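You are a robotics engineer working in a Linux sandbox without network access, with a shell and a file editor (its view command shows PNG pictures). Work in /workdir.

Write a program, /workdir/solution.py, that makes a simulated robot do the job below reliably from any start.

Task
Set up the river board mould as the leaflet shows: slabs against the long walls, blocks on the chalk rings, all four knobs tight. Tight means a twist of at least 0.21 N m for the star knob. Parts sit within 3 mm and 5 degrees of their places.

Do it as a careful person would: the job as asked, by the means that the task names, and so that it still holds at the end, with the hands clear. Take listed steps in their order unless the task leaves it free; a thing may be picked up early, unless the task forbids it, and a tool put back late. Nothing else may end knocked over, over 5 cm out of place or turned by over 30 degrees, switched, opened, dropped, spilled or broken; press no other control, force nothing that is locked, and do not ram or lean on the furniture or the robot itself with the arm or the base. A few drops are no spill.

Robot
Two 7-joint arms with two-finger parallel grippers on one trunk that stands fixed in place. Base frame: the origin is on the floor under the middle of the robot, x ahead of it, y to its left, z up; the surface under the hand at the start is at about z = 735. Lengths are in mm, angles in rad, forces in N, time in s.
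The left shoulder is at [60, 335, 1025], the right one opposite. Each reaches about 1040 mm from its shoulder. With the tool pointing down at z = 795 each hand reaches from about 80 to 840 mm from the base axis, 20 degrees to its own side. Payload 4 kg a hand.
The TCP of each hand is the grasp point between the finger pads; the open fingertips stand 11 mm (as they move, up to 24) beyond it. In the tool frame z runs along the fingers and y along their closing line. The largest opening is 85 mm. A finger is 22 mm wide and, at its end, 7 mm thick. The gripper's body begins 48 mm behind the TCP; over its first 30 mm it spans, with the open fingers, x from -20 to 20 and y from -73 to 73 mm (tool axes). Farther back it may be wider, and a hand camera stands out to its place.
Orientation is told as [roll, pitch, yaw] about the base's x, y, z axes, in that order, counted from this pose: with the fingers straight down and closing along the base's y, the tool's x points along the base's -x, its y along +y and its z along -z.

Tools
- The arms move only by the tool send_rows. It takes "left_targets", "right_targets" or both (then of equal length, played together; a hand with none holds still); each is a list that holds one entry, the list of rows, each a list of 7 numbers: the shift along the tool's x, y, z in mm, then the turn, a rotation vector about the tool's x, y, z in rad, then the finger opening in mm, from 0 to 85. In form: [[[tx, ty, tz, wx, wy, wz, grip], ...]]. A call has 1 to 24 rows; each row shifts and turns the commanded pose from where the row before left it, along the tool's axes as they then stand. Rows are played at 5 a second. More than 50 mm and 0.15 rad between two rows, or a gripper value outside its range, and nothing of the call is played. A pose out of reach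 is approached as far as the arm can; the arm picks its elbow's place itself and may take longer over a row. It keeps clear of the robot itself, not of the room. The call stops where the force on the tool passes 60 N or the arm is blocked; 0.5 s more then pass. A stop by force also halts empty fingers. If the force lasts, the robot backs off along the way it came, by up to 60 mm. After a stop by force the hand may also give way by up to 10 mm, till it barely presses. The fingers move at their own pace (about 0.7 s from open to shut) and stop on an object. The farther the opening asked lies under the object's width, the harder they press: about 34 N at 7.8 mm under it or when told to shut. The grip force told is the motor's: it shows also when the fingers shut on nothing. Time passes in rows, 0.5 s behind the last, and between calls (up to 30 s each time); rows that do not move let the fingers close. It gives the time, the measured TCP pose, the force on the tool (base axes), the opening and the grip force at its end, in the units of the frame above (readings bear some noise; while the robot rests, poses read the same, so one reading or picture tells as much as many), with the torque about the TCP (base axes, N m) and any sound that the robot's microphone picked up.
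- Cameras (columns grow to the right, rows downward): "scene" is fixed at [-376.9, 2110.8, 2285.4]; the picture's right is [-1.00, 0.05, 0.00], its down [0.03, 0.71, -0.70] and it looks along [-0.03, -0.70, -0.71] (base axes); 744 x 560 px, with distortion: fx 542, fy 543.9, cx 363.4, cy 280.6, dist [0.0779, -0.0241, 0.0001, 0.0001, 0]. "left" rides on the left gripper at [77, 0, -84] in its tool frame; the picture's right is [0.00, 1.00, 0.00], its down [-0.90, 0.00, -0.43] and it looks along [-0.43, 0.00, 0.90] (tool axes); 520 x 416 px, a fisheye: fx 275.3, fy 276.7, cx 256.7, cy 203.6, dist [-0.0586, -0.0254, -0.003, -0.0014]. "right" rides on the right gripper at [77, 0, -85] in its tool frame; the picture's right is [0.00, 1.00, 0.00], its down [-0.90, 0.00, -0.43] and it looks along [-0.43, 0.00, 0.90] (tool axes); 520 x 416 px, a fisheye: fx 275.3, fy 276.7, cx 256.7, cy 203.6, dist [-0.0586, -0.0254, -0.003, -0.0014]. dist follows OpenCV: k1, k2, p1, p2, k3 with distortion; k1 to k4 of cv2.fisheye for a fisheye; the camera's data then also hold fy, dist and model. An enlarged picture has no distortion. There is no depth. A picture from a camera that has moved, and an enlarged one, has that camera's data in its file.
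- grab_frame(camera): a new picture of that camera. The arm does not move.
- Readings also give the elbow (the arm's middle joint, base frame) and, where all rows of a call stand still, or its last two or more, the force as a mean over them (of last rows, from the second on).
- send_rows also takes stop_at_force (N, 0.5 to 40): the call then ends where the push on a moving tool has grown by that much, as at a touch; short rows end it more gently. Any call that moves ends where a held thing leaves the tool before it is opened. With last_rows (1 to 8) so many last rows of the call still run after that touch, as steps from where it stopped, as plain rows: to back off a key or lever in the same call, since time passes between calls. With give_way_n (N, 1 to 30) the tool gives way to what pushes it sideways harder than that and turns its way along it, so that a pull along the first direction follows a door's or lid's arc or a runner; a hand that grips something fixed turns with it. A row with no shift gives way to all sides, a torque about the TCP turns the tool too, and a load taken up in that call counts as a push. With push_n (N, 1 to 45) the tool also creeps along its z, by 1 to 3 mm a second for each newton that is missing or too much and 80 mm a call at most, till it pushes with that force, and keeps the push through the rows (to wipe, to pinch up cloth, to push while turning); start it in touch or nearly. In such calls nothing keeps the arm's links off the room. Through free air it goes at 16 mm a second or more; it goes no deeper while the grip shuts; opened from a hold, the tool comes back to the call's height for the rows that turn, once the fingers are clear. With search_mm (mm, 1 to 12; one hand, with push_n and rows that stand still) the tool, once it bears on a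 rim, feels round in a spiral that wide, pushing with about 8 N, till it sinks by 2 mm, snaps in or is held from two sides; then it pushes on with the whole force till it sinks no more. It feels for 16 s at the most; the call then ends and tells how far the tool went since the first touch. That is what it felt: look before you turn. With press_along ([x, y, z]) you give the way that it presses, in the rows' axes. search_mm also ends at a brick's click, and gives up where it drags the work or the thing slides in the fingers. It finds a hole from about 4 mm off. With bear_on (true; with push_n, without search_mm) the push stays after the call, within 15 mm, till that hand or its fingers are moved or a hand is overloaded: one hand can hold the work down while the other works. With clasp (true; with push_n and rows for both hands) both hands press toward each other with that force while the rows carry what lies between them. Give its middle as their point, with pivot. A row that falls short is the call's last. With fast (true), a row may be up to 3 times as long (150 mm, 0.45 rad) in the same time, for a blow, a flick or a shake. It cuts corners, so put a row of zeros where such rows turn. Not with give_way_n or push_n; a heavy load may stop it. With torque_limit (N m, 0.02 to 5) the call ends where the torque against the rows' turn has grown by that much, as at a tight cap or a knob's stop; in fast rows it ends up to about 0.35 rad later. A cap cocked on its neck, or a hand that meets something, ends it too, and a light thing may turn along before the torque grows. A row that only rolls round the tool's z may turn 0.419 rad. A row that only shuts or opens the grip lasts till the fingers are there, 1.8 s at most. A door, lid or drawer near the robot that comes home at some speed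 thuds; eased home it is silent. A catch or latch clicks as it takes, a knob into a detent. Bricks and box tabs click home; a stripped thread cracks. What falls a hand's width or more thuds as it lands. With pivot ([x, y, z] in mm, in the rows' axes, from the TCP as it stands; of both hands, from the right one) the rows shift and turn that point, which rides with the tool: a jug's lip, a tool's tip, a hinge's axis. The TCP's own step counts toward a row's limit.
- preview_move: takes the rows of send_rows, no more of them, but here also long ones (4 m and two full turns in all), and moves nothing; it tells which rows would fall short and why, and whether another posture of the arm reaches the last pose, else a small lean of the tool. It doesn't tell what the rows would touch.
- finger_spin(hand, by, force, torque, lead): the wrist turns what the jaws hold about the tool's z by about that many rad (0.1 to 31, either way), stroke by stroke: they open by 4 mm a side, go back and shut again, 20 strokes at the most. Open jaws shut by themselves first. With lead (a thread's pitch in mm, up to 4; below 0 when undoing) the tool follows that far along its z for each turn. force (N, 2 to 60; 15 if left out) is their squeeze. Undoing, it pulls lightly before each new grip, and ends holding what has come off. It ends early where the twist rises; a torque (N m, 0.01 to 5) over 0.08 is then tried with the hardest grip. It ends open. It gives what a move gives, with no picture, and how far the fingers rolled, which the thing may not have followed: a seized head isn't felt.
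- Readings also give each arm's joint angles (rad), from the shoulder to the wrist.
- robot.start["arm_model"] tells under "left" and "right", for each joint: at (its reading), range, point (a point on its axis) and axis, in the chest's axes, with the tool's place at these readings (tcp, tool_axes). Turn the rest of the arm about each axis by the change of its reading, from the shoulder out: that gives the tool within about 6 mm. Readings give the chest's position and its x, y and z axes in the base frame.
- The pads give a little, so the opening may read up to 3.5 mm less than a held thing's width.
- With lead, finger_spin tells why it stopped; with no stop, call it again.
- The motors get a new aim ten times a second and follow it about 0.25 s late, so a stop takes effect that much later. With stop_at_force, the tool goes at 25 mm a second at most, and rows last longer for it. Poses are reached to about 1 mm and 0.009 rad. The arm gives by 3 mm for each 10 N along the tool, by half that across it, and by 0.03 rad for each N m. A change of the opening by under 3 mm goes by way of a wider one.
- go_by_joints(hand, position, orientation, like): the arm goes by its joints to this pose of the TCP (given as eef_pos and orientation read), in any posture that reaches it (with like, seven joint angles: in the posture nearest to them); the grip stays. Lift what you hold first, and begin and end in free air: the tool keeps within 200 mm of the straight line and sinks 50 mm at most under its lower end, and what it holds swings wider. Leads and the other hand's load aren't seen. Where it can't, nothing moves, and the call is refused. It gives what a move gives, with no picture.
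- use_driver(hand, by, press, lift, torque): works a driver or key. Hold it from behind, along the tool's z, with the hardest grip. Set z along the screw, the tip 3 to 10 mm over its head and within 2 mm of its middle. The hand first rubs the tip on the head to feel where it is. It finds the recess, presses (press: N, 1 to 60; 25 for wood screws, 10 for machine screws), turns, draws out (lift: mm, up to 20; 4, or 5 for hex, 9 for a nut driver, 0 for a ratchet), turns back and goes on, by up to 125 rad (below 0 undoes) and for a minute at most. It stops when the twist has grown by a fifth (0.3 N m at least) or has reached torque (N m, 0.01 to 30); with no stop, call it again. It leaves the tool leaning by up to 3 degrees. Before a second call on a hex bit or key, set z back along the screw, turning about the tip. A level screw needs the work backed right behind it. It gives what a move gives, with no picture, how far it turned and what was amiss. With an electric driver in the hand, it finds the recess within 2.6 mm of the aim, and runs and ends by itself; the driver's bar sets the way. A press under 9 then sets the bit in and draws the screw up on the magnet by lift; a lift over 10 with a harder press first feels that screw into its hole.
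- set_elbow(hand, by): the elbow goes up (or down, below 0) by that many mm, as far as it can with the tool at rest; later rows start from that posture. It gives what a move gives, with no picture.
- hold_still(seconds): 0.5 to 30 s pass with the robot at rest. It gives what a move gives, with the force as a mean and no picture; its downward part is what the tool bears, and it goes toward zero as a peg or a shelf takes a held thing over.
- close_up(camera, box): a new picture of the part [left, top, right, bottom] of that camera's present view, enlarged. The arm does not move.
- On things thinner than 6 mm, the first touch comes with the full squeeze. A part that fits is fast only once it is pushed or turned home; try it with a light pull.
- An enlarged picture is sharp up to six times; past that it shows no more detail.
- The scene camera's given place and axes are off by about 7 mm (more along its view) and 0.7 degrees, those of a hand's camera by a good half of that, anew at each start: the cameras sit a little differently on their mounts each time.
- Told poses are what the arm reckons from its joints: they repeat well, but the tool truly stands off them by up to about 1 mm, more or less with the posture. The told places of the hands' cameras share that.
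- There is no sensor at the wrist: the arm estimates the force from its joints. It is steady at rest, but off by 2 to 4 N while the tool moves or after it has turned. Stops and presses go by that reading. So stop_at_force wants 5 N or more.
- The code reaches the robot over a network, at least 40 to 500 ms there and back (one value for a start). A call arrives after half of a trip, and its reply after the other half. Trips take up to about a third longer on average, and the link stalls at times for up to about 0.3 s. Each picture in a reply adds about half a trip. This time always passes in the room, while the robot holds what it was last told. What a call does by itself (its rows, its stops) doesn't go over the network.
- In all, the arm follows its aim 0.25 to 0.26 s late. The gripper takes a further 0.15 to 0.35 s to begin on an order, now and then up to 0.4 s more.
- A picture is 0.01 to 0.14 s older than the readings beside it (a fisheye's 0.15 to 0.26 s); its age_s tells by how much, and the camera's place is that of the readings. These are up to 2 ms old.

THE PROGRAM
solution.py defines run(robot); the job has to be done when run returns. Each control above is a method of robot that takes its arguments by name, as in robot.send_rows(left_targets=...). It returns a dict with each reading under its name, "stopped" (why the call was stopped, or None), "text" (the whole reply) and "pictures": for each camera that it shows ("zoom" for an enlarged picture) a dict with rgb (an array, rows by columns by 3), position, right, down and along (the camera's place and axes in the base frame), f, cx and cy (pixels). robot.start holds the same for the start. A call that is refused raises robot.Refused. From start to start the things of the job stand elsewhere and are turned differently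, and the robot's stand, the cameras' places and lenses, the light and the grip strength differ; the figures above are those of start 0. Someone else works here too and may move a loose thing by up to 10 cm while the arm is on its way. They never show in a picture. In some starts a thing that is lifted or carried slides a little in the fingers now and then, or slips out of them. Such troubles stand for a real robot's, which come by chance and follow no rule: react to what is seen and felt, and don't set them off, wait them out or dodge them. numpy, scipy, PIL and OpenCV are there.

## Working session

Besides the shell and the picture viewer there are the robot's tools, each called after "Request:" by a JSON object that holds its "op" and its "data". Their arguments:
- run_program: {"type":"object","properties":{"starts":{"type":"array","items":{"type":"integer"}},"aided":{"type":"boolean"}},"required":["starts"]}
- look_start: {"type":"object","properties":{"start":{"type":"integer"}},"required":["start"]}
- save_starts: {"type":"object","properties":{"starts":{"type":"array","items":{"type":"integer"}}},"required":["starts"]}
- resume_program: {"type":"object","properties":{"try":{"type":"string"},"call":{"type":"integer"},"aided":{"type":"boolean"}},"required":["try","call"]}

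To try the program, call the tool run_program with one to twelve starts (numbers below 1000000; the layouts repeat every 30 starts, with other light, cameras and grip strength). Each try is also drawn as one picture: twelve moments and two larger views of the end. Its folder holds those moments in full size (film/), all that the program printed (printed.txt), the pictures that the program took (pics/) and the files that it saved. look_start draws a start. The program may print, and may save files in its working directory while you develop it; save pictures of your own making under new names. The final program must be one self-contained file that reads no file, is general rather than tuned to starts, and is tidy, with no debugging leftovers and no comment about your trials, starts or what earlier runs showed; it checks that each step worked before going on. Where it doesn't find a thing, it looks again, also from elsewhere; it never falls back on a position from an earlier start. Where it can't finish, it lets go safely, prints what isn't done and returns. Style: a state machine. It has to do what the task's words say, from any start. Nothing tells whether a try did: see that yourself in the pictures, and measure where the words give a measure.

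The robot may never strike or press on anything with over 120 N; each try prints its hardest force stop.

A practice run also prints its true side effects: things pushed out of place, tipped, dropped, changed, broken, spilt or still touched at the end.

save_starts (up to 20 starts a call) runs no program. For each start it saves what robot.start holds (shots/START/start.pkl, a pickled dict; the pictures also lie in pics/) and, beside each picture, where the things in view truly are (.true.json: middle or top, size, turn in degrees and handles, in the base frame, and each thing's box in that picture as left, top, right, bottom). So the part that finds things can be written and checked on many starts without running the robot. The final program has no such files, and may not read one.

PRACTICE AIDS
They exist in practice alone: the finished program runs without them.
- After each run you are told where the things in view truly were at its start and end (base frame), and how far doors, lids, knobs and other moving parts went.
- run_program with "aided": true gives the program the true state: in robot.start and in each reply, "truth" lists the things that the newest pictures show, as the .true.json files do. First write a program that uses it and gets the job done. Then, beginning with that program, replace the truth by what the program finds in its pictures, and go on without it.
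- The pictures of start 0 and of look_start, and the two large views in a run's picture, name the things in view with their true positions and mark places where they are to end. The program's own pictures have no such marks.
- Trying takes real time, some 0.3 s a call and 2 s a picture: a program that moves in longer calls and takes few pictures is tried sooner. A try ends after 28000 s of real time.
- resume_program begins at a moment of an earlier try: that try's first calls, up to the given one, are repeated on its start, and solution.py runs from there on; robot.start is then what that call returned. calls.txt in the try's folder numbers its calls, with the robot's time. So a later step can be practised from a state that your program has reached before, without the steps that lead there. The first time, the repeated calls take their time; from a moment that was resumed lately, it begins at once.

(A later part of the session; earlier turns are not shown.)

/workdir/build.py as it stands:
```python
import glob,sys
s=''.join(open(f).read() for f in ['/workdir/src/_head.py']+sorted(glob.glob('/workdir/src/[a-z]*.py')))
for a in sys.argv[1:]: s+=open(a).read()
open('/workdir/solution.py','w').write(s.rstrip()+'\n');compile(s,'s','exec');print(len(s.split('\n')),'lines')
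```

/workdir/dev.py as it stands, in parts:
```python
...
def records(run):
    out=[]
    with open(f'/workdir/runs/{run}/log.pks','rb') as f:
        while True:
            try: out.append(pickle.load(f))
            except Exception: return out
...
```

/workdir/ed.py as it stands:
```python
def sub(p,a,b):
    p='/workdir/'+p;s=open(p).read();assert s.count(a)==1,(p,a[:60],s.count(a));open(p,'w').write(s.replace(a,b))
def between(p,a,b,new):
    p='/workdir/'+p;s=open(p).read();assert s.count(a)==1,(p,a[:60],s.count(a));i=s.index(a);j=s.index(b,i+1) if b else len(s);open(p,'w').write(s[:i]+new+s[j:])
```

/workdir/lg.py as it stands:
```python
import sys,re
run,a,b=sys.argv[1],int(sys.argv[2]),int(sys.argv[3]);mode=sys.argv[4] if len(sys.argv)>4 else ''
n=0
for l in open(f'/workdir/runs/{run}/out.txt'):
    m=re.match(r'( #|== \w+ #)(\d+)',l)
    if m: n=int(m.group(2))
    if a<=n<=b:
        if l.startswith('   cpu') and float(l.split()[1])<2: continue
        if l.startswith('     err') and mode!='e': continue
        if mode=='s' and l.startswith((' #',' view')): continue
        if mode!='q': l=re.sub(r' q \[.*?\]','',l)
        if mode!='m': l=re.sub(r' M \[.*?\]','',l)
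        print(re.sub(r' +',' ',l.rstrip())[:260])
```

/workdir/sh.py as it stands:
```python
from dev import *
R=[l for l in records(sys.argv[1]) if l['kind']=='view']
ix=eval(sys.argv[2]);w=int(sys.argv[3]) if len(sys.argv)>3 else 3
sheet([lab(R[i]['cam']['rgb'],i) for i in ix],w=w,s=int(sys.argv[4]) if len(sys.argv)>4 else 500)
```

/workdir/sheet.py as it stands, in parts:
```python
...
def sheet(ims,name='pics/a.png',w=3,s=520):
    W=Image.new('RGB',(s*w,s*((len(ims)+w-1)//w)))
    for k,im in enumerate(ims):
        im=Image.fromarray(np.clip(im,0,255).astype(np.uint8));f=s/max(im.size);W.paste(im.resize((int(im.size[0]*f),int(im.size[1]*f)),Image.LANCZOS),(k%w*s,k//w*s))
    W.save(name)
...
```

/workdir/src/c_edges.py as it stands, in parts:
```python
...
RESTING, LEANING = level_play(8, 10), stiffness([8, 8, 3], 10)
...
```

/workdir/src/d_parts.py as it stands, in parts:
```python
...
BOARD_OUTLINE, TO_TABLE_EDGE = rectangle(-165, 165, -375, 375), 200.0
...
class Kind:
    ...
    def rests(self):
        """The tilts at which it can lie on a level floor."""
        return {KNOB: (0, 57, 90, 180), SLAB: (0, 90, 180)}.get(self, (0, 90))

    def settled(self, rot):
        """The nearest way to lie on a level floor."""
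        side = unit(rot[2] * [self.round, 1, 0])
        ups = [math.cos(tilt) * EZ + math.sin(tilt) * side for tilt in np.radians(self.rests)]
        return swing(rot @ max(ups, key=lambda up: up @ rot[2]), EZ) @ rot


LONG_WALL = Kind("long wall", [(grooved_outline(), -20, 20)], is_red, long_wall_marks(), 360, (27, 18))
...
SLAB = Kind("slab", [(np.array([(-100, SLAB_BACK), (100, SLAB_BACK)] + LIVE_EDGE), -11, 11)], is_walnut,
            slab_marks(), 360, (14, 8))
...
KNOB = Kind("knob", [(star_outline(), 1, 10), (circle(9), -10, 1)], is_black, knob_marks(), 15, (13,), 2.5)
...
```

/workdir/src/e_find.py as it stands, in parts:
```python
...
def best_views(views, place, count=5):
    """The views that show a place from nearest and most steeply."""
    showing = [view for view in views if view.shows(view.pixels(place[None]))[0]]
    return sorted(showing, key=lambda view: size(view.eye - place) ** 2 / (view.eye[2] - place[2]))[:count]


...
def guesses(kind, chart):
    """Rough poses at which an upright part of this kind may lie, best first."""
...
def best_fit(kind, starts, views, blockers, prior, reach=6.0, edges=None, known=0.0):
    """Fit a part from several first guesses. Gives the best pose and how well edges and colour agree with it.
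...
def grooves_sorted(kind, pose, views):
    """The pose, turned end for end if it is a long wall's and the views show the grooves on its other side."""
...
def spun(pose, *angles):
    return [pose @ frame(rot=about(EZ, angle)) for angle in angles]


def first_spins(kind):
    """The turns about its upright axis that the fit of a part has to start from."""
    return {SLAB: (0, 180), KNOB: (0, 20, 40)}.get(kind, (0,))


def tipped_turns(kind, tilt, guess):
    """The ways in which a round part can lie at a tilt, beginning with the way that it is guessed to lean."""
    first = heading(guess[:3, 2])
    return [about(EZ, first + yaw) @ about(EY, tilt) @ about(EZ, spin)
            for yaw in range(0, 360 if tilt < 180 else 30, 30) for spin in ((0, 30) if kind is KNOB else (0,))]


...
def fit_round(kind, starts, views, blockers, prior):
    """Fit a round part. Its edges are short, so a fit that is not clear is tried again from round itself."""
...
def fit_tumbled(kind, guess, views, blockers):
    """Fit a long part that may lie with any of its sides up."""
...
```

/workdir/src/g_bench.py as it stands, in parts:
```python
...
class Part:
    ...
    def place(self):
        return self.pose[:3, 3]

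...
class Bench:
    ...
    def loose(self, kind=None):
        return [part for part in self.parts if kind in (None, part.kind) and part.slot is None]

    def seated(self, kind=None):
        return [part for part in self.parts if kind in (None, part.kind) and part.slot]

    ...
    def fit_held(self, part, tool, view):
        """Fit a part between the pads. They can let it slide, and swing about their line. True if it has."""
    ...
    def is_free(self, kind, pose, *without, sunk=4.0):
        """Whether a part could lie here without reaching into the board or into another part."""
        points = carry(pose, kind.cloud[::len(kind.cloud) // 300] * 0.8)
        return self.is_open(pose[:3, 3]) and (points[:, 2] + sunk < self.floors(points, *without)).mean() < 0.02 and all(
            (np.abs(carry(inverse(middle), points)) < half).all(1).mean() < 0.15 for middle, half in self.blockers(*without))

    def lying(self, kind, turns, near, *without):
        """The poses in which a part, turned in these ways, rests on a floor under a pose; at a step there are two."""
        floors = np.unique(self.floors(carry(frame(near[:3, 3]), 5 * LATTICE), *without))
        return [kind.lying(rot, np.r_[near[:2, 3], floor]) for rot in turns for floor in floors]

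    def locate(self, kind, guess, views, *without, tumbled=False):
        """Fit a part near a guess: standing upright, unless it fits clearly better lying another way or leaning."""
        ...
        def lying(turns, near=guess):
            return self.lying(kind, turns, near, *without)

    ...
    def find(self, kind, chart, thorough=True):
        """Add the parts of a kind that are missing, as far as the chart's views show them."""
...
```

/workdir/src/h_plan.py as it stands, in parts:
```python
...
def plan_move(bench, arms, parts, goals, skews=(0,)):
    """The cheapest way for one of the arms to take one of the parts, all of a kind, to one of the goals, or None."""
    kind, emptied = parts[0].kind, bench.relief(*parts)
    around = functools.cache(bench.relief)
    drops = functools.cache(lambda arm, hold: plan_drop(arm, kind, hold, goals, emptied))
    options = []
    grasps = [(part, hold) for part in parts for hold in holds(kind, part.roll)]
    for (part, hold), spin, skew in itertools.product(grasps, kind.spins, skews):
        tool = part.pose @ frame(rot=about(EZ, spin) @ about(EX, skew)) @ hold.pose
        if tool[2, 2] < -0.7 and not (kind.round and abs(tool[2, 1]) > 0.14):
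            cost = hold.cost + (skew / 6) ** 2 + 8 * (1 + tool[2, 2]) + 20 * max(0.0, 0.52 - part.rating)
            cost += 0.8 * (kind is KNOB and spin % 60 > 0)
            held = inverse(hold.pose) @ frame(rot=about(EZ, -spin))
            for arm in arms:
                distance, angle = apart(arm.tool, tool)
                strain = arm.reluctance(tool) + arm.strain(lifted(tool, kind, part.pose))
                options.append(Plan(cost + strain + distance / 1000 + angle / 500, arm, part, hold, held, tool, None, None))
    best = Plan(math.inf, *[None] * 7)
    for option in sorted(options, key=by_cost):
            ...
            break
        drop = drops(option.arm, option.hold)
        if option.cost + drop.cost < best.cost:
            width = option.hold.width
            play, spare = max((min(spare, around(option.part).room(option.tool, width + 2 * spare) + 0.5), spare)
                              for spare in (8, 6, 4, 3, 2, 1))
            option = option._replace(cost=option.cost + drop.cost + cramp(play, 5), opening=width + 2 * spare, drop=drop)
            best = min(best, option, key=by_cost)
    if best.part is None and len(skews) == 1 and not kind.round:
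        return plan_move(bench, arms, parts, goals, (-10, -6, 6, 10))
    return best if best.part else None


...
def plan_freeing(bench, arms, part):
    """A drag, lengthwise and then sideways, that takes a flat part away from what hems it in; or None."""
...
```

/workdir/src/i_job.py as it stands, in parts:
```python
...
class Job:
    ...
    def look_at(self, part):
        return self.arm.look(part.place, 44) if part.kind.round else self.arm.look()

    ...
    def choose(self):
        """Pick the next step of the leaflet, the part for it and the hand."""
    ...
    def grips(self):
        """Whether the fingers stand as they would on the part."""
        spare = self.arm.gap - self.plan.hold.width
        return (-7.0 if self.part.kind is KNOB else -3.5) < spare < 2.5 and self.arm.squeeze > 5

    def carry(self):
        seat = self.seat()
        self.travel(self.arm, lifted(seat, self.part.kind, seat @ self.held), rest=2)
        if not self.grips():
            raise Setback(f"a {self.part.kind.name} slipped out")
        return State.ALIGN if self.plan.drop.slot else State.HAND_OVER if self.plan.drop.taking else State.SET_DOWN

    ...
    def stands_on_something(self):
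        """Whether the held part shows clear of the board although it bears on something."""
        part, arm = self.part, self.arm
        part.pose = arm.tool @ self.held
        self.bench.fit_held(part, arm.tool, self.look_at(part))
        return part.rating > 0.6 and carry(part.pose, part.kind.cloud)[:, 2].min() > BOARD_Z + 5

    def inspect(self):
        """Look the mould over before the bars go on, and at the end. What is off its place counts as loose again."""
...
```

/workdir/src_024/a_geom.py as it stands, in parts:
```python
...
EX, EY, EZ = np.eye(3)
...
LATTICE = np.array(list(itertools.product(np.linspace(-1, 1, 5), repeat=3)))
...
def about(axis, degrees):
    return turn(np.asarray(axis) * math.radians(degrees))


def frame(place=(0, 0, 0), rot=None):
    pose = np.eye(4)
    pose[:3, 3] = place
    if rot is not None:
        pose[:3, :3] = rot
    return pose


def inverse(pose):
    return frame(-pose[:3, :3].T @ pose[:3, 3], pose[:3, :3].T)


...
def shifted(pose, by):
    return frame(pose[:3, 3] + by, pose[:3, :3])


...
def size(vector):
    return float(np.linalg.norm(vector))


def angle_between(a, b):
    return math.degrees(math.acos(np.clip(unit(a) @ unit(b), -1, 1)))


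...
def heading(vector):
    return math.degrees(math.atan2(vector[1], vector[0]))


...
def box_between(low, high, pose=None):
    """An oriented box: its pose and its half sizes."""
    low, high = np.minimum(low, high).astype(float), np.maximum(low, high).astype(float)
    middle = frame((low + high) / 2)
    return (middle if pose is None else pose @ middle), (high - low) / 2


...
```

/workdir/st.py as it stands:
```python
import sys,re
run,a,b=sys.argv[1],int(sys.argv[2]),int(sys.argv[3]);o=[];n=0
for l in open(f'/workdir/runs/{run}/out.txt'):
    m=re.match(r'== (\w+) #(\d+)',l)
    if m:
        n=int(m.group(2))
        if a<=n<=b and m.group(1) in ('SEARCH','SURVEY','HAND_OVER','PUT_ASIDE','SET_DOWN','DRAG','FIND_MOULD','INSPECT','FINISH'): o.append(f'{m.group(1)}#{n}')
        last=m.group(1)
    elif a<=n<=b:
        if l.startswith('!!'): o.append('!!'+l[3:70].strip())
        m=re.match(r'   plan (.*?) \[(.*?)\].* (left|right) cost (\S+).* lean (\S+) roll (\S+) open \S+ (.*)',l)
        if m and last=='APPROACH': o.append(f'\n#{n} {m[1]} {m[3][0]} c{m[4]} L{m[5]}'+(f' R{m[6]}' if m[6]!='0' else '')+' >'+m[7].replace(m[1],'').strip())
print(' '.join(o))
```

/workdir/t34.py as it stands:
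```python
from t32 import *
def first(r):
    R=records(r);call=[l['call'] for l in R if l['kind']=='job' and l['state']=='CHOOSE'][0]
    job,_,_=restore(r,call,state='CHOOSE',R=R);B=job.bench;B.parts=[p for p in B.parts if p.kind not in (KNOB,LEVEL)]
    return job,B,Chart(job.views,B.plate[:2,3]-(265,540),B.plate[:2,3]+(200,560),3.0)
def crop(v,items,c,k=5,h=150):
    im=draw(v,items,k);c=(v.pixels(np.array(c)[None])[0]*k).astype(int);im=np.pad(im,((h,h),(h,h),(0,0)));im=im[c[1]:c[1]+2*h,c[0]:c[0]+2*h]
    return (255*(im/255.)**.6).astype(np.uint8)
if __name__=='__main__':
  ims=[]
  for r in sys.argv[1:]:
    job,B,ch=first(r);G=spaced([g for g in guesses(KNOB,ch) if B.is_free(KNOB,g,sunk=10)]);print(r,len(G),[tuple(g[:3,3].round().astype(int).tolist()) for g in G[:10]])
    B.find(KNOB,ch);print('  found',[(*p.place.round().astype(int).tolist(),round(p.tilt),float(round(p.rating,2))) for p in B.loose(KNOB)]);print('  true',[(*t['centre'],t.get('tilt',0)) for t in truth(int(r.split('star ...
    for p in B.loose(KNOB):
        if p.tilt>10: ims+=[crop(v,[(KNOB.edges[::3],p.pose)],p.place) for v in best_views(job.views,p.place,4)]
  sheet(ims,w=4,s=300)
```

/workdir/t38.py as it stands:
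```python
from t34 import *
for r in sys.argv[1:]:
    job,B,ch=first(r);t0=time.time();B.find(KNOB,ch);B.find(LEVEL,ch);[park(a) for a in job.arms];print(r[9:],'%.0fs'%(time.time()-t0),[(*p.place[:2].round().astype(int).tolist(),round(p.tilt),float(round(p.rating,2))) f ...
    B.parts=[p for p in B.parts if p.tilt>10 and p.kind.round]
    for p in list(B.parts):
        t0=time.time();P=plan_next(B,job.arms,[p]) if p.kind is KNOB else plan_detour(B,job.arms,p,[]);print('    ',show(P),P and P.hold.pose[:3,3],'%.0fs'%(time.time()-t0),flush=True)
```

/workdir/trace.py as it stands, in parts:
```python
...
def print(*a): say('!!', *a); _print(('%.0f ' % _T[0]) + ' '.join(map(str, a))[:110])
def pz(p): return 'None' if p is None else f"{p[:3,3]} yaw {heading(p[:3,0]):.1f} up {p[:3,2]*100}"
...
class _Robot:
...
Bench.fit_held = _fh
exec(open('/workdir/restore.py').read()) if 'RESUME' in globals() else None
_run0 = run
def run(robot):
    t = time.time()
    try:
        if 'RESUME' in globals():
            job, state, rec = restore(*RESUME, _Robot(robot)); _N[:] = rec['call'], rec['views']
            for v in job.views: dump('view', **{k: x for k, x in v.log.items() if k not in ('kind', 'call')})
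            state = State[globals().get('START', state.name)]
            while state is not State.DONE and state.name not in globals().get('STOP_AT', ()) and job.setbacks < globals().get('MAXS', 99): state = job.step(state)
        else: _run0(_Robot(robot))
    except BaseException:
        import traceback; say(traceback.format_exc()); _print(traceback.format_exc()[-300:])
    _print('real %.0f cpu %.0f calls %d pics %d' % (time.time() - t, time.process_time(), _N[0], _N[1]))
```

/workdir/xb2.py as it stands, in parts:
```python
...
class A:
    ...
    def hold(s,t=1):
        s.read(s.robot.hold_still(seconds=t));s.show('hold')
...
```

View /workdir/pics/a.png

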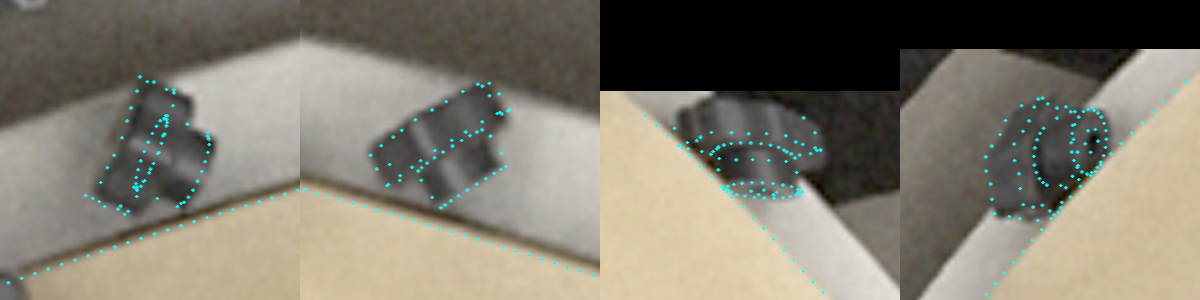

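```bash
cd /workdir && cat > p1.py <<'EOF'
from ed import *
sub('src/h_plan.py','''    if best.part is None and len(skews) == 1 and not kind.round:
        return plan_move(bench, arms, parts, goals, (-10, -6, 6, 10))''','''    if best.part is None and len(skews) == 1:
        return plan_move(bench, arms, parts, goals, (-45, -20, 20, 45) if kind.round else (-10, -6, 6, 10))''')
between('src/i_job.py','''        spare = self.arm.gap - self.plan.hold.width''','    def carry(','''        kind, spare = self.part.kind, self.arm.gap - self.plan.hold.width
        may_be_askew = kind.round and not self.plan.drop.slot
        return (-7.0 if kind is KNOB else -3.5) < spare < (7.0 if may_be_askew else 2.5) and self.arm.squeeze > 5

''')
sub('trace.py','''        if 'RESUME' in globals():
            job, state, rec = restore(*RESUME, _Robot(robot));''','''        if 'CASES' in globals():
            for c in CASES:
                if any(l['kind'] == 'job' and l['call'] == c['RESUME'][1] and abs(l['time'] - robot.start['time']) < 1.5 for l in records(c['RESUME'][0])): globals().update(c)
            assert 'RESUME' in globals(), robot.start['time']
        if 'RESUME' in globals():
            job, state, rec = restore(*RESUME, _Robot(robot));''')
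sub('trace.py',"if 'RESUME' in globals() else None","if 'RESUME' in globals() or 'CASES' in globals() else None")
sub('trace.py',"and job.setbacks < globals().get('MAXS', 99)","and job.setbacks < globals().get('MAXS', 99) and not globals().get('UNTIL', lambda job: False)(job)")
EOF
python p1.py; python t38.py 024_start142 024_start140; python st.py 024_start142 400 999 | tail -5; grep -n "^== " runs/024_start142/out.txt | tail -12 | tr '\n' ' '; cat > t36.py <<'EOF'
from t34 import *
job,_,_=restore('027_start145',104,state='CHOOSE');B=job.bench
for p in B.loose(LONG_WALL):
    t0=time.time();D=plan_freeing(B,job.arms,p);print(pz(p.pose),p.roll,p.lies_flat,D and (D.cost,D.arm.side,[t[:3,3].round() for t in D.tools]),time.time()-t0)
t0=time.time();print(job.choose(),time.time()-t0)
EOF
python t36.py
```

```text
142 33s [(289, -36, 90, 0.61), (309, -179, 0, 0.6), (338, 95, 0, 0.6), (311, -87, 0, 0.59), (361, -284, 0, 0.67)]
     knob t90 l c28.9 lean75 off0 sp2 picktilt 15 -> [384.  54. 784.] z[ 0.43  0.75 -0.5 ] c2.5 [17.15  0.   14.6 ] 5s
140 26s [(373, -107, 0, 0.64), (339, -209, 90, 0.62), (392, 110, 0, 0.61), (327, 33, 180, 0.48), (401, -160, 0, 0.76)]
     knob t90 l c11.7 lean75 off0 sp8 picktilt 15 -> [389. -96. 784.] z[-0.61 -0.61 -0.5 ] c1.3 [17.15  0.   14.6 ] 2s
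     knob t180 r c40.1 lean150 off0 sp8 picktilt 30 -> [437.  18. 776.] z[ 0.61 -0.61 -0.5 ] c1.5 [  8.88   0.   -18.38] 2s
SEARCH#441 SEARCH#584 SEARCH#591 SEARCH#598 SEARCH#605 !!APPROACH: a pose was out of reach !!APPROACH: a pose was out of reach !!APPROACH: a pose was out of reach !!APPROACH: a pose was out of reach !!APPROACH: a pose was out of reach !!APPROACH: a pose was out of reach !!APPROACH: a pose was out of reach !!APPROACH: a pose was out of reach !!APPROACH: a pose was out of reach !!APPROACH: a pose was out of reach FINISH#643 !!Not done: far right knob, spirit level
1775:== RECOVER #632 t 1383 1782:== CHOOSE #634 t 1385 1785:== APPROACH #634 t 1385 1790:== RECOVER #635 t 1390 1797:== CHOOSE #637 t 1392 1800:== APPROACH #637 t 1392 1805:== RECOVER #638 t 1396 1812:== CHOOSE #640 t 1398 1815:== APPROACH #640 t 1398 1820:== RECOVER #641 t 1402 1827:== CHOOSE #643 t 1404 1830:== FINISH #643 t 1404 [390.95 172.32 761.  ] yaw 178.79 up [ 2.11 99.98 -0.  ] 270 True (1.1186835336628969, 'right', [array([391., 169., 792.]), array([451., 168., 792.]), array([451., 168., 792.])]) 66.57448959350586
[379.53 127.39 761.  ] yaw -1.42 up [ -2.47 -99.97   0.  ] 270 True (1.125024715319337, 'right', [array([380., 130., 792.]), array([440., 129., 792.]), array([439., 112., 792.])]) 3.2598037719726562
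State.DRAG 98.16391515731812
```

```bash
cd /workdir && cat > p1.py <<'EOF'
from ed import *
sub('src/h_plan.py','''(skew / 6) ** 2 + 8''','''(skew / (25 if kind.round else 6)) ** 2 + 8''')
EOF
python p1.py; cat > t36.py <<'EOF'
from t34 import *
job,B,ch=first('024_start140');k=KNOB
G=[g for g in guesses(k,ch) if size(g[:2,3]-(329,33))<30];print([(g[:3,3].round(),B.is_free(k,g,sunk=10)) for g in G]);ims=[]
for g in G[:2]+[frame([329,33,749])]:
    V=best_views(job.views,g[:3,3],4);p,q=B.locate(k,g,V);print(pz(p),q,[v.number for v in V]);ims+=[crop(v,[(k.edges[::3],p)],p[:3,3]) for v in V]
print(carry(inverse(B.board),G[0][:3,3]))
sheet(ims,w=4,s=300)
EOF
python t36.py
```

```text
[(array([324.,  33., 748.]), True)]
[327.1   33.17 745.  ] yaw -177.78 up [  -0.   -0. -100.] 0.4835711601511341 [8, 19, 2, 6]
[330.39  33.37 748.8 ] yaw -78.70 up [-98.06 -19.6   -0.  ] 0.6127851011521758 [8, 19, 2, 6]
[-196.24   57.67   -4.99]
```

View /workdir/pics/a.png

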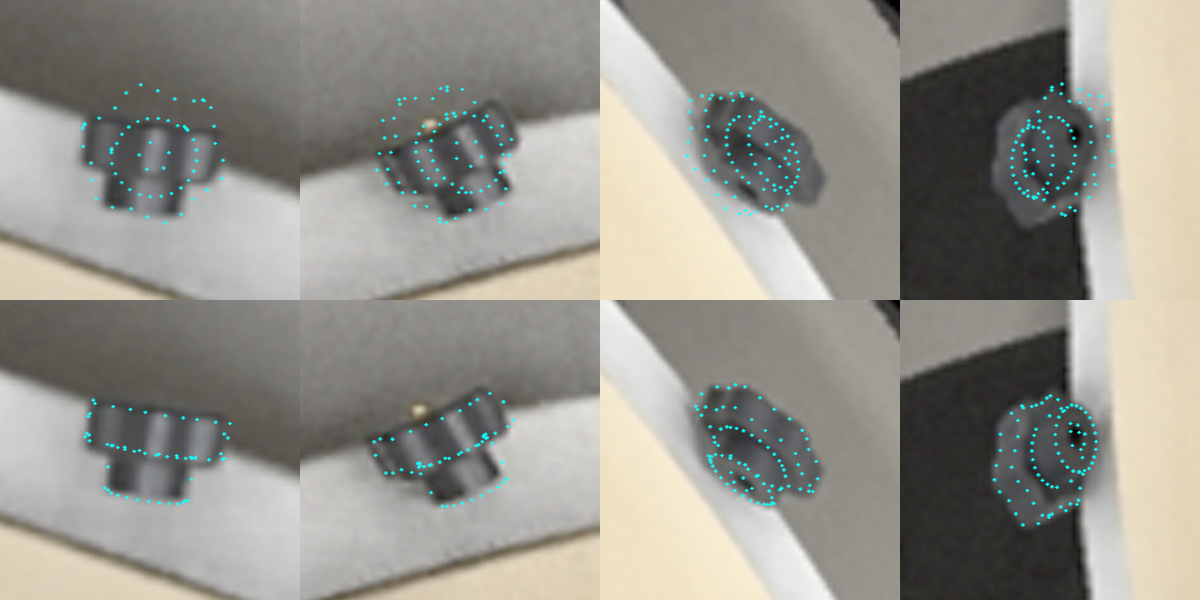

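```bash
cd /workdir && cat > p1.py <<'EOF'
from ed import *
between('src/g_bench.py','    def lying(','    def find(','''    def lying(self, kind, turns, near, *without):
        """The poses in which a part, turned in these ways, rests on a floor under a pose; at a step there are two."""
        floors = np.unique(self.floors(carry(frame(near[:3, 3]), 5 * LATTICE), *without))
        return [kind.lying(rot, np.r_[near[:2, 3], floor]) for rot in turns for floor in floors]

    def locate(self, kind, guess, views, *without, tumbled=False):
        """Fit a part near a guess: standing upright, unless it fits clearly better lying another way or leaning."""
        blockers = self.blockers(*without) + [box_between([*BOARD_OUTLINE[0], -20], [*BOARD_OUTLINE[2], -1], self.board)]
        upright = self.lying(kind, [about(EZ, heading(guess[:3, 0]) + spin) for spin in first_spins(kind)], guess, *without)
        if kind.round:
            return self.locate_round(kind, guess, upright, views, blockers, without)

        def explains(rest, free):
            alike = angle_between(free[0][:3, 2], rest[0][:3, 2]) < 3.5 and abs((free[0] - rest[0])[2, 3]) < 7
            return rest[1] > free[1] - (0.25 if alike else 0.1) and self.is_free(kind, rest[0], *without)

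        best = best_fit(kind, upright, views, blockers, RESTING)
        free = (fit_tumbled(kind, guess, views, blockers) if tumbled else
                best_fit(kind, spun(guess, *first_spins(kind)), views, blockers, LEANING))
        if not explains(best, free):
            best = best_fit(kind, self.lying(kind, [kind.settled(free[0][:3, :3])], free[0], *without), views, blockers, RESTING)
        pose, rating = best if explains(best, free) else free
        if kind is not SLAB and pose[2, 2] < -0.1:
            pose = pose @ frame(rot=about(EY, 180))
        return grooves_sorted(kind, pose, views), rating

    def locate_round(self, kind, guess, upright, views, blockers, without):
        def tipped(tilt, prior):
            """The guess for a knob marks its star, which lies off its middle."""
            poses = self.lying(kind, tipped_turns(kind, tilt, guess), guess, *without)
            starts = [shifted(pose, (-3, -3, 0) * pose[:3, 2]) if kind is KNOB else pose for pose in poses]
            return fit_round(kind, starts + [guess] * (prior is LEANING), views, blockers, prior)

        standing = fit_round(kind, upright, views, blockers, RESTING)
        others = [tipped(tilt, RESTING) for tilt in kind.rests[1:] if standing[1] < 0.6 or tilt == 180]
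        best = max([standing] + others, key=lambda fit: fit[1] + 0.05 * (fit is standing))
        if not 0.2 < best[1] < 0.55:
            return best
        free = tipped(40, LEANING)
        leans = angle_between(free[0][:3, 2], kind.settled(free[0][:3, :3])[:, 2]) > 12
        return free if leans and free[1] > max(best[1] + 0.05, 0.48) else best

''')
EOF
python p1.py; (python t38.py 024_start142 024_start140 027_start163 > o1.txt & python t38.py 027_start145 027_start149 027_start170 > o2.txt; wait); cat o1.txt o2.txt | cut -c1-150; grep "^== " runs/024_start142/out.txt | grep -A3 "CHECK_KNOB #5[78]" | tr '\n' ' '; grep "^== " runs/025_start15/out.txt | tail -3;  grep "^== " runs/025_start16/out.txt | tail -3; grep "^== " runs/024_start143/out.txt | grep " #23[0-9]"
```

```text
142 38s [(289, -36, 90, 0.61), (309, -179, 0, 0.6), (338, 95, 0, 0.6), (311, -87, 0, 0.59), (361, -284, 0, 0.67)]
     knob t90 l c17.0 lean75 off0 sp8 picktilt 15 -> [383.  53. 778.] z[ 0.43  0.75 -0.5 ] c2.5 [17.15  0.    8.77] 5s
140 27s [(373, -107, 0, 0.64), (339, -209, 90, 0.62), (392, 110, 0, 0.61), (327, 33, 180, 0.48), (401, -160, 0, 0.76)]
     knob t90 l c11.7 lean75 off0 sp8 picktilt 15 -> [389. -96. 784.] z[-0.61 -0.61 -0.5 ] c1.3 [17.15  0.   14.6 ] 3s
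     knob t180 r c40.1 lean150 off0 sp8 picktilt 30 -> [437.  18. 776.] z[ 0.61 -0.61 -0.5 ] c1.5 [  8.88   0.   -18.38] 3s
163 60s [(345, 120, 0, 0.63), (316, 190, 0, 0.58), (355, 4, 0, 0.55), (309, -21, 0, 0.54), (293, 37, 52, 0.53)]
     spirit level t52 l c5.5 lean45 off0 sp8 picktilt 9 -> [ 409. -127.  779.] z[-0.5  -0.5  -0.71] c0.7 [12.59  0.   19.11] 1s
145 81s [(258, 91, 0, 0.55), (235, 6, 90, 0.54), (287, -86, 0, 0.49), (287, -178, 0, 0.45), (321, -315, 0, 0.52)]
     knob t90 l c13.5 lean90 off0 sp8 picktilt 0 -> [532. 139. 778.] z[-0.22 -0.84 -0.5 ] c1.7 [17.76  0.    3.  ] 4s
149 46s [(456, 48, 0, 0.62), (449, 111, 0, 0.62), (438, -37, 0, 0.55), (389, -64, 90, 0.5), (433, -270, 0, 0.55)]
     knob t90 r c13.3 lean75 off0 sp4 picktilt 15 -> [489.  61. 784.] z[ 0.75 -0.43 -0.5 ] c1.1 [17.15  0.   14.6 ] 3s
170 29s [(328, 32, 90, 0.63), (390, 110, 0, 0.61), (373, -105, 0, 0.58), (339, -207, 90, 0.58), (401, -159, 0, 0.67)]
     knob t90 l c11.7 lean75 off0 sp8 picktilt 15 -> [389. -96. 778.] z[-0.61 -0.61 -0.5 ] c1.3 [17.15  0.    8.77] 3s
     knob t90 l c11.9 lean75 off0 sp8 picktilt 15 -> [443.  -7. 784.] z[ 0.43  0.75 -0.5 ] c1.4 [17.15  0.   14.6 ] 3s
== CHECK_KNOB #582 t 1207 == CHOOSE #584 t 1207 == SEARCH #584 t 1207 == CHOOSE #591 t 1228 == GRASP #99 t 292
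== SURVEY #108 t 319
== FINISH #200 t 588
== GRASP #82 t 216
== SURVEY #90 t 240
== FINISH #173 t 475
== CARRY #232 t 512
== RECOVER #233 t 516
== SEARCH #235 t 518Traceback (most recent call last):
  File "/workdir/p1.py", line 2, in <module>
    between('src/g_bench.py','    def lying(','    def find(','''    def lying(self, kind, turns, near, *without):
    ~~~~~~~^^^^^^^^^^^^^^^^^^^^^^^^^^^^^^^^^^^^^^^^^^^^^^^^^^^^^^^^^^^^^^^^^^^^^^^^^^^^^^^^^^^^^^^^^^^^^^^^^^^^^^^
            """The poses in which a part, turned in these ways, rests on a floor under a pose; at a step there are two."""
            ^^^^^^^^^^^^^^^^^^^^^^^^^^^^^^^^^^^^^^^^^^^^^^^^^^^^^^^^^^^^^^^^^^^^^^^^^^^^^^^^^^^^^^^^^^^^^^^^^^^^^^^^^^^^^^
    ...<39 lines>...
    
    
    ''')
    ^^^^
  File "/workdir/ed.py", line 4, in between
    p='/workdir/'+p;s=open(p).read();assert s.count(a)==1,(p,a[:60],s.count(a));i=s.index(a);j=s.index(b,i+1) if b else len(s);open(p,'w').write(s[:i]+new+s[j:])
                                            ^^^^^^^^^^^^^
AssertionError: ('/workdir/src/g_bench.py', '    def lying(', 2)
```

```bash
cd /workdir && sed -i "s/between('src\/g_bench.py','    def lying(',/between('src\/g_bench.py','    def lying(self',/" p1.py && python p1.py && (python t38.py 024_start140 027_start163 > o1.txt & python t38.py 027_start149 027_start170 > o2.txt; wait); cat o1.txt o2.txt | cut -c1-150
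cat > tmp_a.py <<'EOF'
CASES=[dict(RESUME=('027_start145',59),UNTIL=lambda job: len(job.bench.seated())>=1,MAXS=4),
dict(RESUME=('027_start145',104),UNTIL=lambda job: len(job.bench.seated())>=2,MAXS=6),
dict(RESUME=('024_start142',584),UNTIL=lambda job: len(job.bench.seated(KNOB))>=4,MAXS=5),
dict(RESUME=('025_start16',173),START='SURVEY',MAXS=6),
dict(RESUME=('025_start15',200),START='SURVEY',MAXS=6),
dict(RESUME=('024_start143',235),UNTIL=lambda job: len(job.bench.seated(SLAB))>=2,MAXS=8)]
EOF
python build.py tmp_a.py trace.py
```

```text
140 25s [(373, -107, 0, 0.64), (330, 34, 90, 0.62), (339, -209, 90, 0.62), (392, 110, 0, 0.61), (401, -160, 0, 0.76)]
     knob t90 l c12.0 lean75 off0 sp8 picktilt 15 -> [390. -95. 778.] z[-0.61 -0.61 -0.5 ] c1.3 [17.15  0.    8.77] 4s
     knob t90 l c11.9 lean75 off0 sp8 picktilt 15 -> [444.  -6. 784.] z[ 0.44  0.75 -0.5 ] c1.4 [17.15  0.   14.6 ] 4s
163 56s [(345, 120, 0, 0.63), (316, 190, 0, 0.58), (355, 4, 0, 0.55), (309, -21, 0, 0.54), (293, 37, 52, 0.53)]
     spirit level t52 l c5.5 lean45 off0 sp8 picktilt 9 -> [ 409. -127.  779.] z[-0.5  -0.5  -0.71] c0.7 [12.59  0.   19.11] 1s
149 49s [(456, 48, 0, 0.62), (449, 111, 0, 0.62), (438, -37, 0, 0.55), (389, -64, 90, 0.5), (433, -270, 0, 0.55)]
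     knob t90 r c13.2 lean75 off0 sp4 picktilt 15 -> [489.  61. 784.] z[ 0.75 -0.43 -0.5 ] c1.1 [17.15  0.   14.6 ] 3s
170 29s [(390, 110, 0, 0.61), (329, 32, 90, 0.58), (373, -105, 0, 0.58), (339, -207, 90, 0.57), (401, -159, 0, 0.67)]
     knob t90 l c11.3 lean75 off0 sp8 picktilt 15 -> [389. -96. 778.] z[-0.61 -0.61 -0.5 ] c1.3 [17.15  0.    8.77] 3s
     knob t90 l c11.9 lean75 off0 sp8 picktilt 15 -> [443.  -7. 784.] z[ 0.43  0.75 -0.5 ] c1.4 [17.15  0.   14.6 ] 3s
2410 lines
```

Request:
{"op": "resume_program", "data": {"try": "027_start145", "call": 59}}

```text
start 145: the program ran to its end; ended at 317 s after 49 calls; force stops 0; side effects: none; picture: runs/028_start145/film.png
truly, at the start (base frame, mm): long mould wall middle [392.0, 141.0, 773.0], turned -1.0 degrees; short mould wall middle [339.0, 223.0, 773.0], turned 0.0 degrees; live-edge walnut slab middle [460.0, -282.0, 764.0], turned 0.0 degrees; clamp bar middle [326.0, 315.0, 754.0], turned -153.0 degrees; long mould wall middle [440.0, 175.0, 773.0], turned -180.0 degrees; short mould wall middle [501.0, 223.0, 773.0], turned 0.0 degrees; live-edge walnut slab middle [460.0, -362.0, 764.0], turned 0.0 degrees; clamp bar middle [460.0, -431.0, 758.0], turned 0.0 degrees; hold-down block middle [316.0, 51.0, 762.0], turned 51.0 degrees; hold-down block middle [367.0, 0.0, 762.0], turned 112.0 degrees; hold-down block middle [337.0, -69.0, 762.0], turned 94.0 degrees; hold-down block middle [350.0, -124.0, 762.0], turned -90.0 degrees; round spirit level middle [321.0, -314.0, 760.0], turned -36.0 degrees; star knob middle [260.0, 90.0, 763.0], turned -28.0 degrees; star knob middle [236.0, 4.0, 749.0], turned 90.0 degrees; star knob middle [288.0, -87.0, 763.0], turned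 -90.0 degrees
truly, at the end (base frame, mm): long mould wall middle [393.0, 168.0, 761.0], turned -1.0 degrees; short mould wall middle [339.0, 223.0, 773.0], turned 0.0 degrees; live-edge walnut slab middle [460.0, -282.0, 764.0], turned 0.0 degrees; clamp bar middle [326.0, 315.0, 754.0], turned -153.0 degrees; long mould wall middle [412.0, -55.0, 789.0], turned -90.0 degrees; short mould wall middle [501.0, 223.0, 773.0], turned 0.0 degrees; live-edge walnut slab middle [460.0, -362.0, 764.0], turned 0.0 degrees; clamp bar middle [460.0, -431.0, 758.0], turned 0.0 degrees; hold-down block middle [316.0, 51.0, 762.0], turned 51.0 degrees; hold-down block middle [367.0, 0.0, 762.0], turned 112.0 degrees; hold-down block middle [337.0, -69.0, 762.0], turned 94.0 degrees; hold-down block middle [350.0, -124.0, 762.0], turned -90.0 degrees; round spirit level middle [321.0, -314.0, 760.0], turned -36.0 degrees; star knob middle [236.0, 4.0, 749.0], turned 90.0 degrees; star knob middle [288.0, -87.0, 763.0], turned -90.0 degrees; star knob middle [287.0, -177.0, 763.0], turned -132.0 degrees
real 168 cpu 69 calls 108 pics 45
```

Request:
{"op": "resume_program", "data": {"try": "027_start145", "call": 104}}

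```text
start 145: the program ran to its end; ended at 692 s after 120 calls; force stops 0; side effects: none; picture: runs/029_start145/film.png
truly, at the start (base frame, mm): long mould wall middle [392.0, 141.0, 773.0], turned -1.0 degrees; short mould wall middle [339.0, 223.0, 773.0], turned 0.0 degrees; live-edge walnut slab middle [460.0, -282.0, 764.0], turned 0.0 degrees; clamp bar middle [326.0, 315.0, 754.0], turned -153.0 degrees; long mould wall middle [440.0, 175.0, 773.0], turned -180.0 degrees; short mould wall middle [501.0, 223.0, 773.0], turned 0.0 degrees; live-edge walnut slab middle [460.0, -362.0, 764.0], turned 0.0 degrees; clamp bar middle [460.0, -431.0, 758.0], turned 0.0 degrees; hold-down block middle [316.0, 51.0, 762.0], turned 51.0 degrees; hold-down block middle [367.0, 0.0, 762.0], turned 112.0 degrees; hold-down block middle [337.0, -69.0, 762.0], turned 94.0 degrees; hold-down block middle [350.0, -124.0, 762.0], turned -90.0 degrees; round spirit level middle [321.0, -314.0, 760.0], turned -36.0 degrees; star knob middle [260.0, 90.0, 763.0], turned -28.0 degrees; star knob middle [236.0, 4.0, 749.0], turned 90.0 degrees; star knob middle [288.0, -87.0, 763.0], turned -90.0 degrees
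truly, at the end (base frame, mm): long mould wall middle [413.0, -55.0, 789.0], turned -90.0 degrees; short mould wall middle [339.0, 223.0, 773.0], turned 0.0 degrees; live-edge walnut slab middle [460.0, -282.0, 764.0], turned 0.0 degrees; clamp bar middle [326.0, 316.0, 754.0], turned -153.0 degrees; long mould wall middle [548.0, -56.0, 789.0], turned -90.0 degrees; short mould wall middle [501.0, 223.0, 773.0], turned 0.0 degrees; live-edge walnut slab middle [460.0, -362.0, 764.0], turned 0.0 degrees; clamp bar middle [460.0, -431.0, 758.0], turned 0.0 degrees; hold-down block middle [316.0, 51.0, 762.0], turned 51.0 degrees; hold-down block middle [367.0, 0.0, 762.0], turned 112.0 degrees; hold-down block middle [337.0, -69.0, 762.0], turned 94.0 degrees; hold-down block middle [350.0, -124.0, 762.0], turned -90.0 degrees; round spirit level middle [321.0, -314.0, 760.0], turned -36.0 degrees; star knob middle [263.0, 81.0, 763.0], turned -5.0 degrees; star knob middle [236.0, 4.0, 749.0], turned 90.0 degrees; star knob middle [288.0, -87.0, 763.0], turned -90.0 degrees
real 590 cpu 300 calls 224 pics 71
```

Request:
{"op": "resume_program", "data": {"try": "024_start142", "call": 584}}

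```text
start 142: the program ran to its end; ended at 1353 s after 42 calls; force stops 0; side effects: rm knob1 is still touched; picture: runs/030_start142/film.png
truly, at the start (base frame, mm): long mould wall middle [490.0, 175.0, 773.0], turned -180.0 degrees; short mould wall middle [389.0, 273.0, 773.0], turned 0.0 degrees; live-edge walnut slab middle [510.0, -232.0, 764.0], turned 0.0 degrees; clamp bar middle [510.0, 325.0, 758.0], turned 0.0 degrees; long mould wall middle [490.0, 225.0, 773.0], turned -180.0 degrees; short mould wall middle [551.0, 273.0, 773.0], turned 0.0 degrees; live-edge walnut slab middle [510.0, -312.0, 764.0], turned 0.0 degrees; clamp bar middle [510.0, -381.0, 758.0], turned 0.0 degrees; hold-down block middle [400.0, 100.0, 762.0], turned -90.0 degrees; hold-down block middle [400.0, 42.0, 762.0], turned -90.0 degrees; hold-down block middle [396.0, -83.0, 762.0], turned 69.0 degrees; hold-down block middle [383.0, -189.0, 762.0], turned -104.0 degrees; round spirit level middle [360.0, -284.0, 760.0], turned 85.0 degrees; star knob middle [338.0, 95.0, 763.0], turned -90.0 degrees; star knob middle [290.0, -36.0, 749.0], turned 136.0 degrees; star knob middle [310.0, -87.0, 763.0], turned -34.0 degrees
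truly, at the end (base frame, mm): long mould wall middle [598.0, -4.0, 789.0], turned 90.0 degrees; short mould wall middle [530.0, -112.0, 789.0], turned 1.0 degrees; live-edge walnut slab middle [493.0, -4.0, 780.0], turned -90.0 degrees; clamp bar middle [530.0, 50.0, 814.0], turned 0.0 degrees; long mould wall middle [461.0, -5.0, 789.0], turned -90.0 degrees; short mould wall middle [531.0, 103.0, 789.0], turned 1.0 degrees; live-edge walnut slab middle [566.0, -4.0, 780.0], turned 90.0 degrees; clamp bar middle [530.0, -58.0, 814.0], turned 0.0 degrees; hold-down block middle [572.0, -59.0, 800.0], turned -88.0 degrees; hold-down block middle [488.0, -59.0, 800.0], turned -82.0 degrees; hold-down block middle [572.0, 50.0, 800.0], turned -108.0 degrees; round spirit level middle [360.0, -284.0, 760.0], turned 85.0 degrees; star knob middle [461.0, 51.0, 829.0], turned 82.0 degrees; star knob middle [597.0, -59.0, 834.0], turned 174.0 degrees; star knob middle [461.0, -59.0, 829.0], turned 73.0 degrees; star knob middle [597.0, 51.0, 829.0], turned -116.0 degrees
real 149 cpu 47 calls 626 pics 163
```

```bash
cd /workdir && python lg.py 028_start145 59 75 m | grep -v " part \|^ plate" | cut -c1-220 | head -40; python st.py 028_start145 0 999;  python st.py 029_start145 0 999; python st.py 030_start142 0 999; python sh.py 028_start145 "[27,28,29]" 3 430
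```

```text
== SET_DOWN #59 t 0
 #60 160.0 sink<set_down l [363.3, 105.2, 815.2] [0.002, 0.0, 0.004] F [-1.7, -0.2, 0.4] M [-0.12, -0.22, 0.05] gap 15.9 27.9
 #61 161.9 sink<set_down l [363.9, 105.1, 805.1] [0.0, 0.006, 0.006] F [1.3, 1.6, -0.4] M [-0.05, -0.05, -0.11] gap 15.9 28.3 stopped in row 5 (left hand): the force on the tool changed by as much as was asked; the comma
 #62 163.2 press<set_down l [364.1, 105.2, 804.9] [0.0, 0.003, 0.002] F [0.7, 2.7, 11.3] M [0.03, 0.16, 0.04] gap 15.9 27.7
 view 27 look_at<stands_on_something l fisheye
 held SLID shift [0.77 1.01 4.65] turn [0.14 4.72 0.27] r0.96
 long wall [-100.13 161.72 3.99] yaw -0.5 up [ -0. 0. 100.] r0.96 None | plate [480.33 -55.47 769. ] yaw 0.6 up [ 0
== RELEASE #63 t 163
 #64 166.0 grip<release l [364.1, 104.4, 805.1] [0.0, 0.004, 0.005] F [1.1, 1.7, -1.7] M [-0.09, 0.0, -0.02] gap 26.4 0.0
 #65 168.3 go<rise l [363.5, 104.8, 869.4] [0.0, 0.002, 0.002] F [1.4, 1.1, -0.6] M [-0.07, 0.2, -0.09] gap 26.4 0.0
 long wall [-100.13 161.72 3.99] yaw -0.5 up [ -0. 0. 100.] r0.96 None | plate [480.33 -55.47 769. ] yaw 0.6 up [ 0
== CHECK #65 t 168
 view 28 look_at<check l fisheye
 long wall [-100.13 161.72 3.99] yaw -0.5 up [ -0. 0. 100.] r0.96 None | plate [480.33 -55.47 769. ] yaw 0.6 up [ 0
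== SEARCH #66 t 168
 #67 173.0 go<travel l [398.4, 139.7, 960.0] [-0.004, 0.0, 1.044] F [2.5, 0.4, 0.1] M [0.12, 0.33, -0.06] gap 85.2 0.1
 view 29 look_from<look_round l fisheye
 #69 178.7 go<travel l [339.0, 111.9, 959.9] [0.0, 0.0, 2.965] F [3.2, 1.1, 1.2] M [0.0, 0.47, -0.12] gap 85.2 0.0
 view 30 look_from<look_round l fisheye
 #71 184.5 go<travel l [385.9, 66.1, 960.2] [0.002, 0.001, -1.398] F [2.9, 0.1, 0.1] M [0.04, 0.44, -0.15] gap 85.2 0.2
 view 31 look_from<look_round l fisheye
 cpu 2.5
== CHOOSE #72 t 184
 plan long wall [390.34 141.49 771.96] yaw -1.4 up [ 0.51 0.62 100. ] r0.66 left cost 14.7 hold [90. 0. 26.3] lean 0 roll 0 open 16/18/28 far long wall
 cpu 45.6
== APPROACH #72 t 184
 #73 221.2 go<travel l [479.9, 151.5, 838.0] [0.181, -0.005, 3.121] F [3.6, 1.3, 2.7] M [0.06, 0.54, -0.2] gap 18.4 0.0
 view 32 look_at<approach l fisheye
 plan long wall [390.34 141.49 771.96] yaw -1.4 up [ 0.51 0.62 100. ] r0.66 left cost 14.7 hold [90. 0. 26.3] lean 0 roll 0 open 16/18/28 far long wall
== SEARCH #74 t 221
 #75 227.4 go<travel l [410.3, 175.9, 960.4] [0.005, -0.002, 1.047] F [1.6, 0.6, -0.6] M [-0.08, 0.11, -0.02] gap 85.2 0.1
SET_DOWN#59 SEARCH#66 
#72 long wall l c14.7 L0 >far SEARCH#74 
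#89 long wall l c0.6 L0 >near
DRAG#104 DRAG#106 DRAG#108 
#116 long wall r c2.3 L0 R270 >None HAND_OVER#124 PUT_ASIDE#134 SET_DOWN#136 
#142 long wall l c0.8 L0 >far 
#162 long wall r c2.4 L10 R270 >None HAND_OVER#171 PUT_ASIDE#181 SET_DOWN#183 
#189 long wall r c0.5 L0 >near PUT_ASIDE#199 SET_DOWN#200 
#206 long wall r c0.5 L0 >near

#584 knob l c12.8 L75 >None SET_DOWN#595 SEARCH#601 
#610 knob l c2.1 L0 >far right
```

View /workdir/pics/a.png

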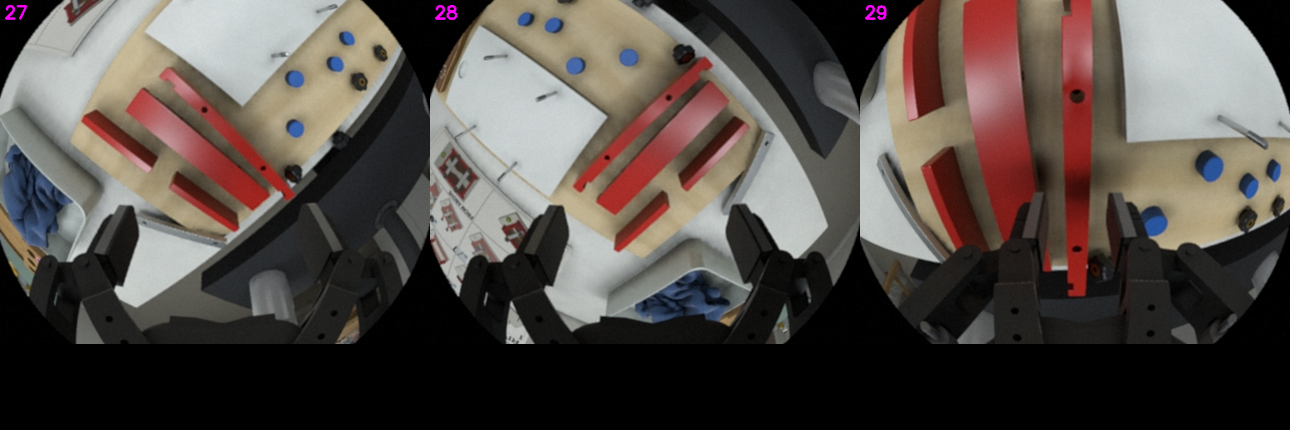

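```bash
cd /workdir && cat > p1.py <<'EOF'
from ed import *
between('src/i_job.py','    def stands_on_something(','    def inspect(','''    def stands_on_something(self):
        """Whether the held part, although it is pressed down, shows higher than it would stand on the bare board."""
        part, arm = self.part, self.arm
        part.pose = arm.tool @ self.held
        self.bench.fit_held(part, arm.tool, self.look_at(part))
        raised = part.place[2] - (self.plan.drop.tool @ self.plan.held)[2, 3]
        return raised > 4 and part.rating > 0.6 and len(self.bench.uneven) < 3

''')
EOF
python p1.py; python lg.py 029_start145 104 116 | grep -v " part \|^ plate" | cut -c1-200 | head -30; python build.py tmp_a.py trace.py
```

```text
== CHOOSE #104 t 0
 long wall [-86.92 228.74 -8.01] yaw 178.2 up [ 3.19 99.95 -0. ] r0.65 None | plate [480.33 -55.47 769. ] yaw 0.6 up [ 0
 cpu 109.7
== DRAG #104 t 0
 #105 327.9 go<travel r [390.6, 169.5, 842.1] [-0.002, -0.003, -1.588] F [1.4, -1.2, 0.4] gap 40.4 0.3
 view 44 drag<<module> r fisheye
 long wall [-84.25 230.18 -8.01] yaw -1.2 up [ 2.07 99.98 -0.01] r0.67 None | plate [480.33 -55.47 769. ] yaw 0.6 up [ 0
== CHOOSE #106 t 328
 long wall [-98.82 183.94 -8.01] yaw -2.0 up [ -3.55 -99.94 0.01] r0.64 None | plate [480.33 -55.47 769. ] yaw 0.6 up [ 0
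 cpu 56.7
== DRAG #106 t 328
 #107 361.0 go<travel r [379.8, 130.6, 842.5] [0.002, 0.0, -1.595] F [1.0, -0.5, 0.7] gap 40.4 0.1
 view 45 drag<<module> r fisheye
 long wall [-100.33 187.22 -8.01] yaw -1.7 up [ -3.05 -99.95 0. ] r0.59 None | plate [480.33 -55.47 769. ] yaw 0.6 up [ 0
== CHOOSE #108 t 361
 long wall [-84.25 230.18 -8.01] yaw -1.2 up [ 2.07 99.98 -0.01] r0.67 None | plate [480.33 -55.47 769. ] yaw 0.6 up [ 0
 cpu 105.2
== DRAG #108 t 361
 #109 394.1 go<travel r [393.2, 170.7, 842.2] [0.002, 0.002, -1.581] F [2.7, -0.4, 2.5] gap 40.4 0.0
 view 46 drag<<module> r fisheye
 #111 398.3 sink<drag r [393.8, 170.6, 792.1] [0.002, 0.002, -1.581] F [0.3, 0.9, -2.3] gap 40.4 0.0
 #112 403.5 drag<<module> r [453.0, 170.7, 790.2] [-0.002, 0.002, -1.58] F [-2.0, 1.8, 0.7] gap 40.8 0.3
 #113 405.3 go<drag r [453.8, 169.7, 795.8] [0.0, 0.002, -1.58] F [-1.2, 0.2, -3.1] gap 40.4 0.0
 #114 407.7 go<rise r [454.4, 170.1, 872.9] [0.0, 0.002, -1.58] F [-1.4, -0.3, 0.4] gap 40.4 0.1
 view 47 drag<<module> r fisheye
 long wall [-25.77 230.08 -8.01] yaw -1.2 up [ 2.15 99.98 -0.01] r0.75 None | plate [480.33 -55.47 769. ] yaw 0.6 up [ 0
== CHECK #115 t 408
 view 48 look_at<check r fisheye
 long wall [-25.82 229.94 -8.01] yaw -1.2 up [ 2.12 99.98 -0.01] r0.74 None | plate [480.33 -55.47 769. ] yaw 0.6 up [ 0
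== CHOOSE #116 t 408
2411 lines
```

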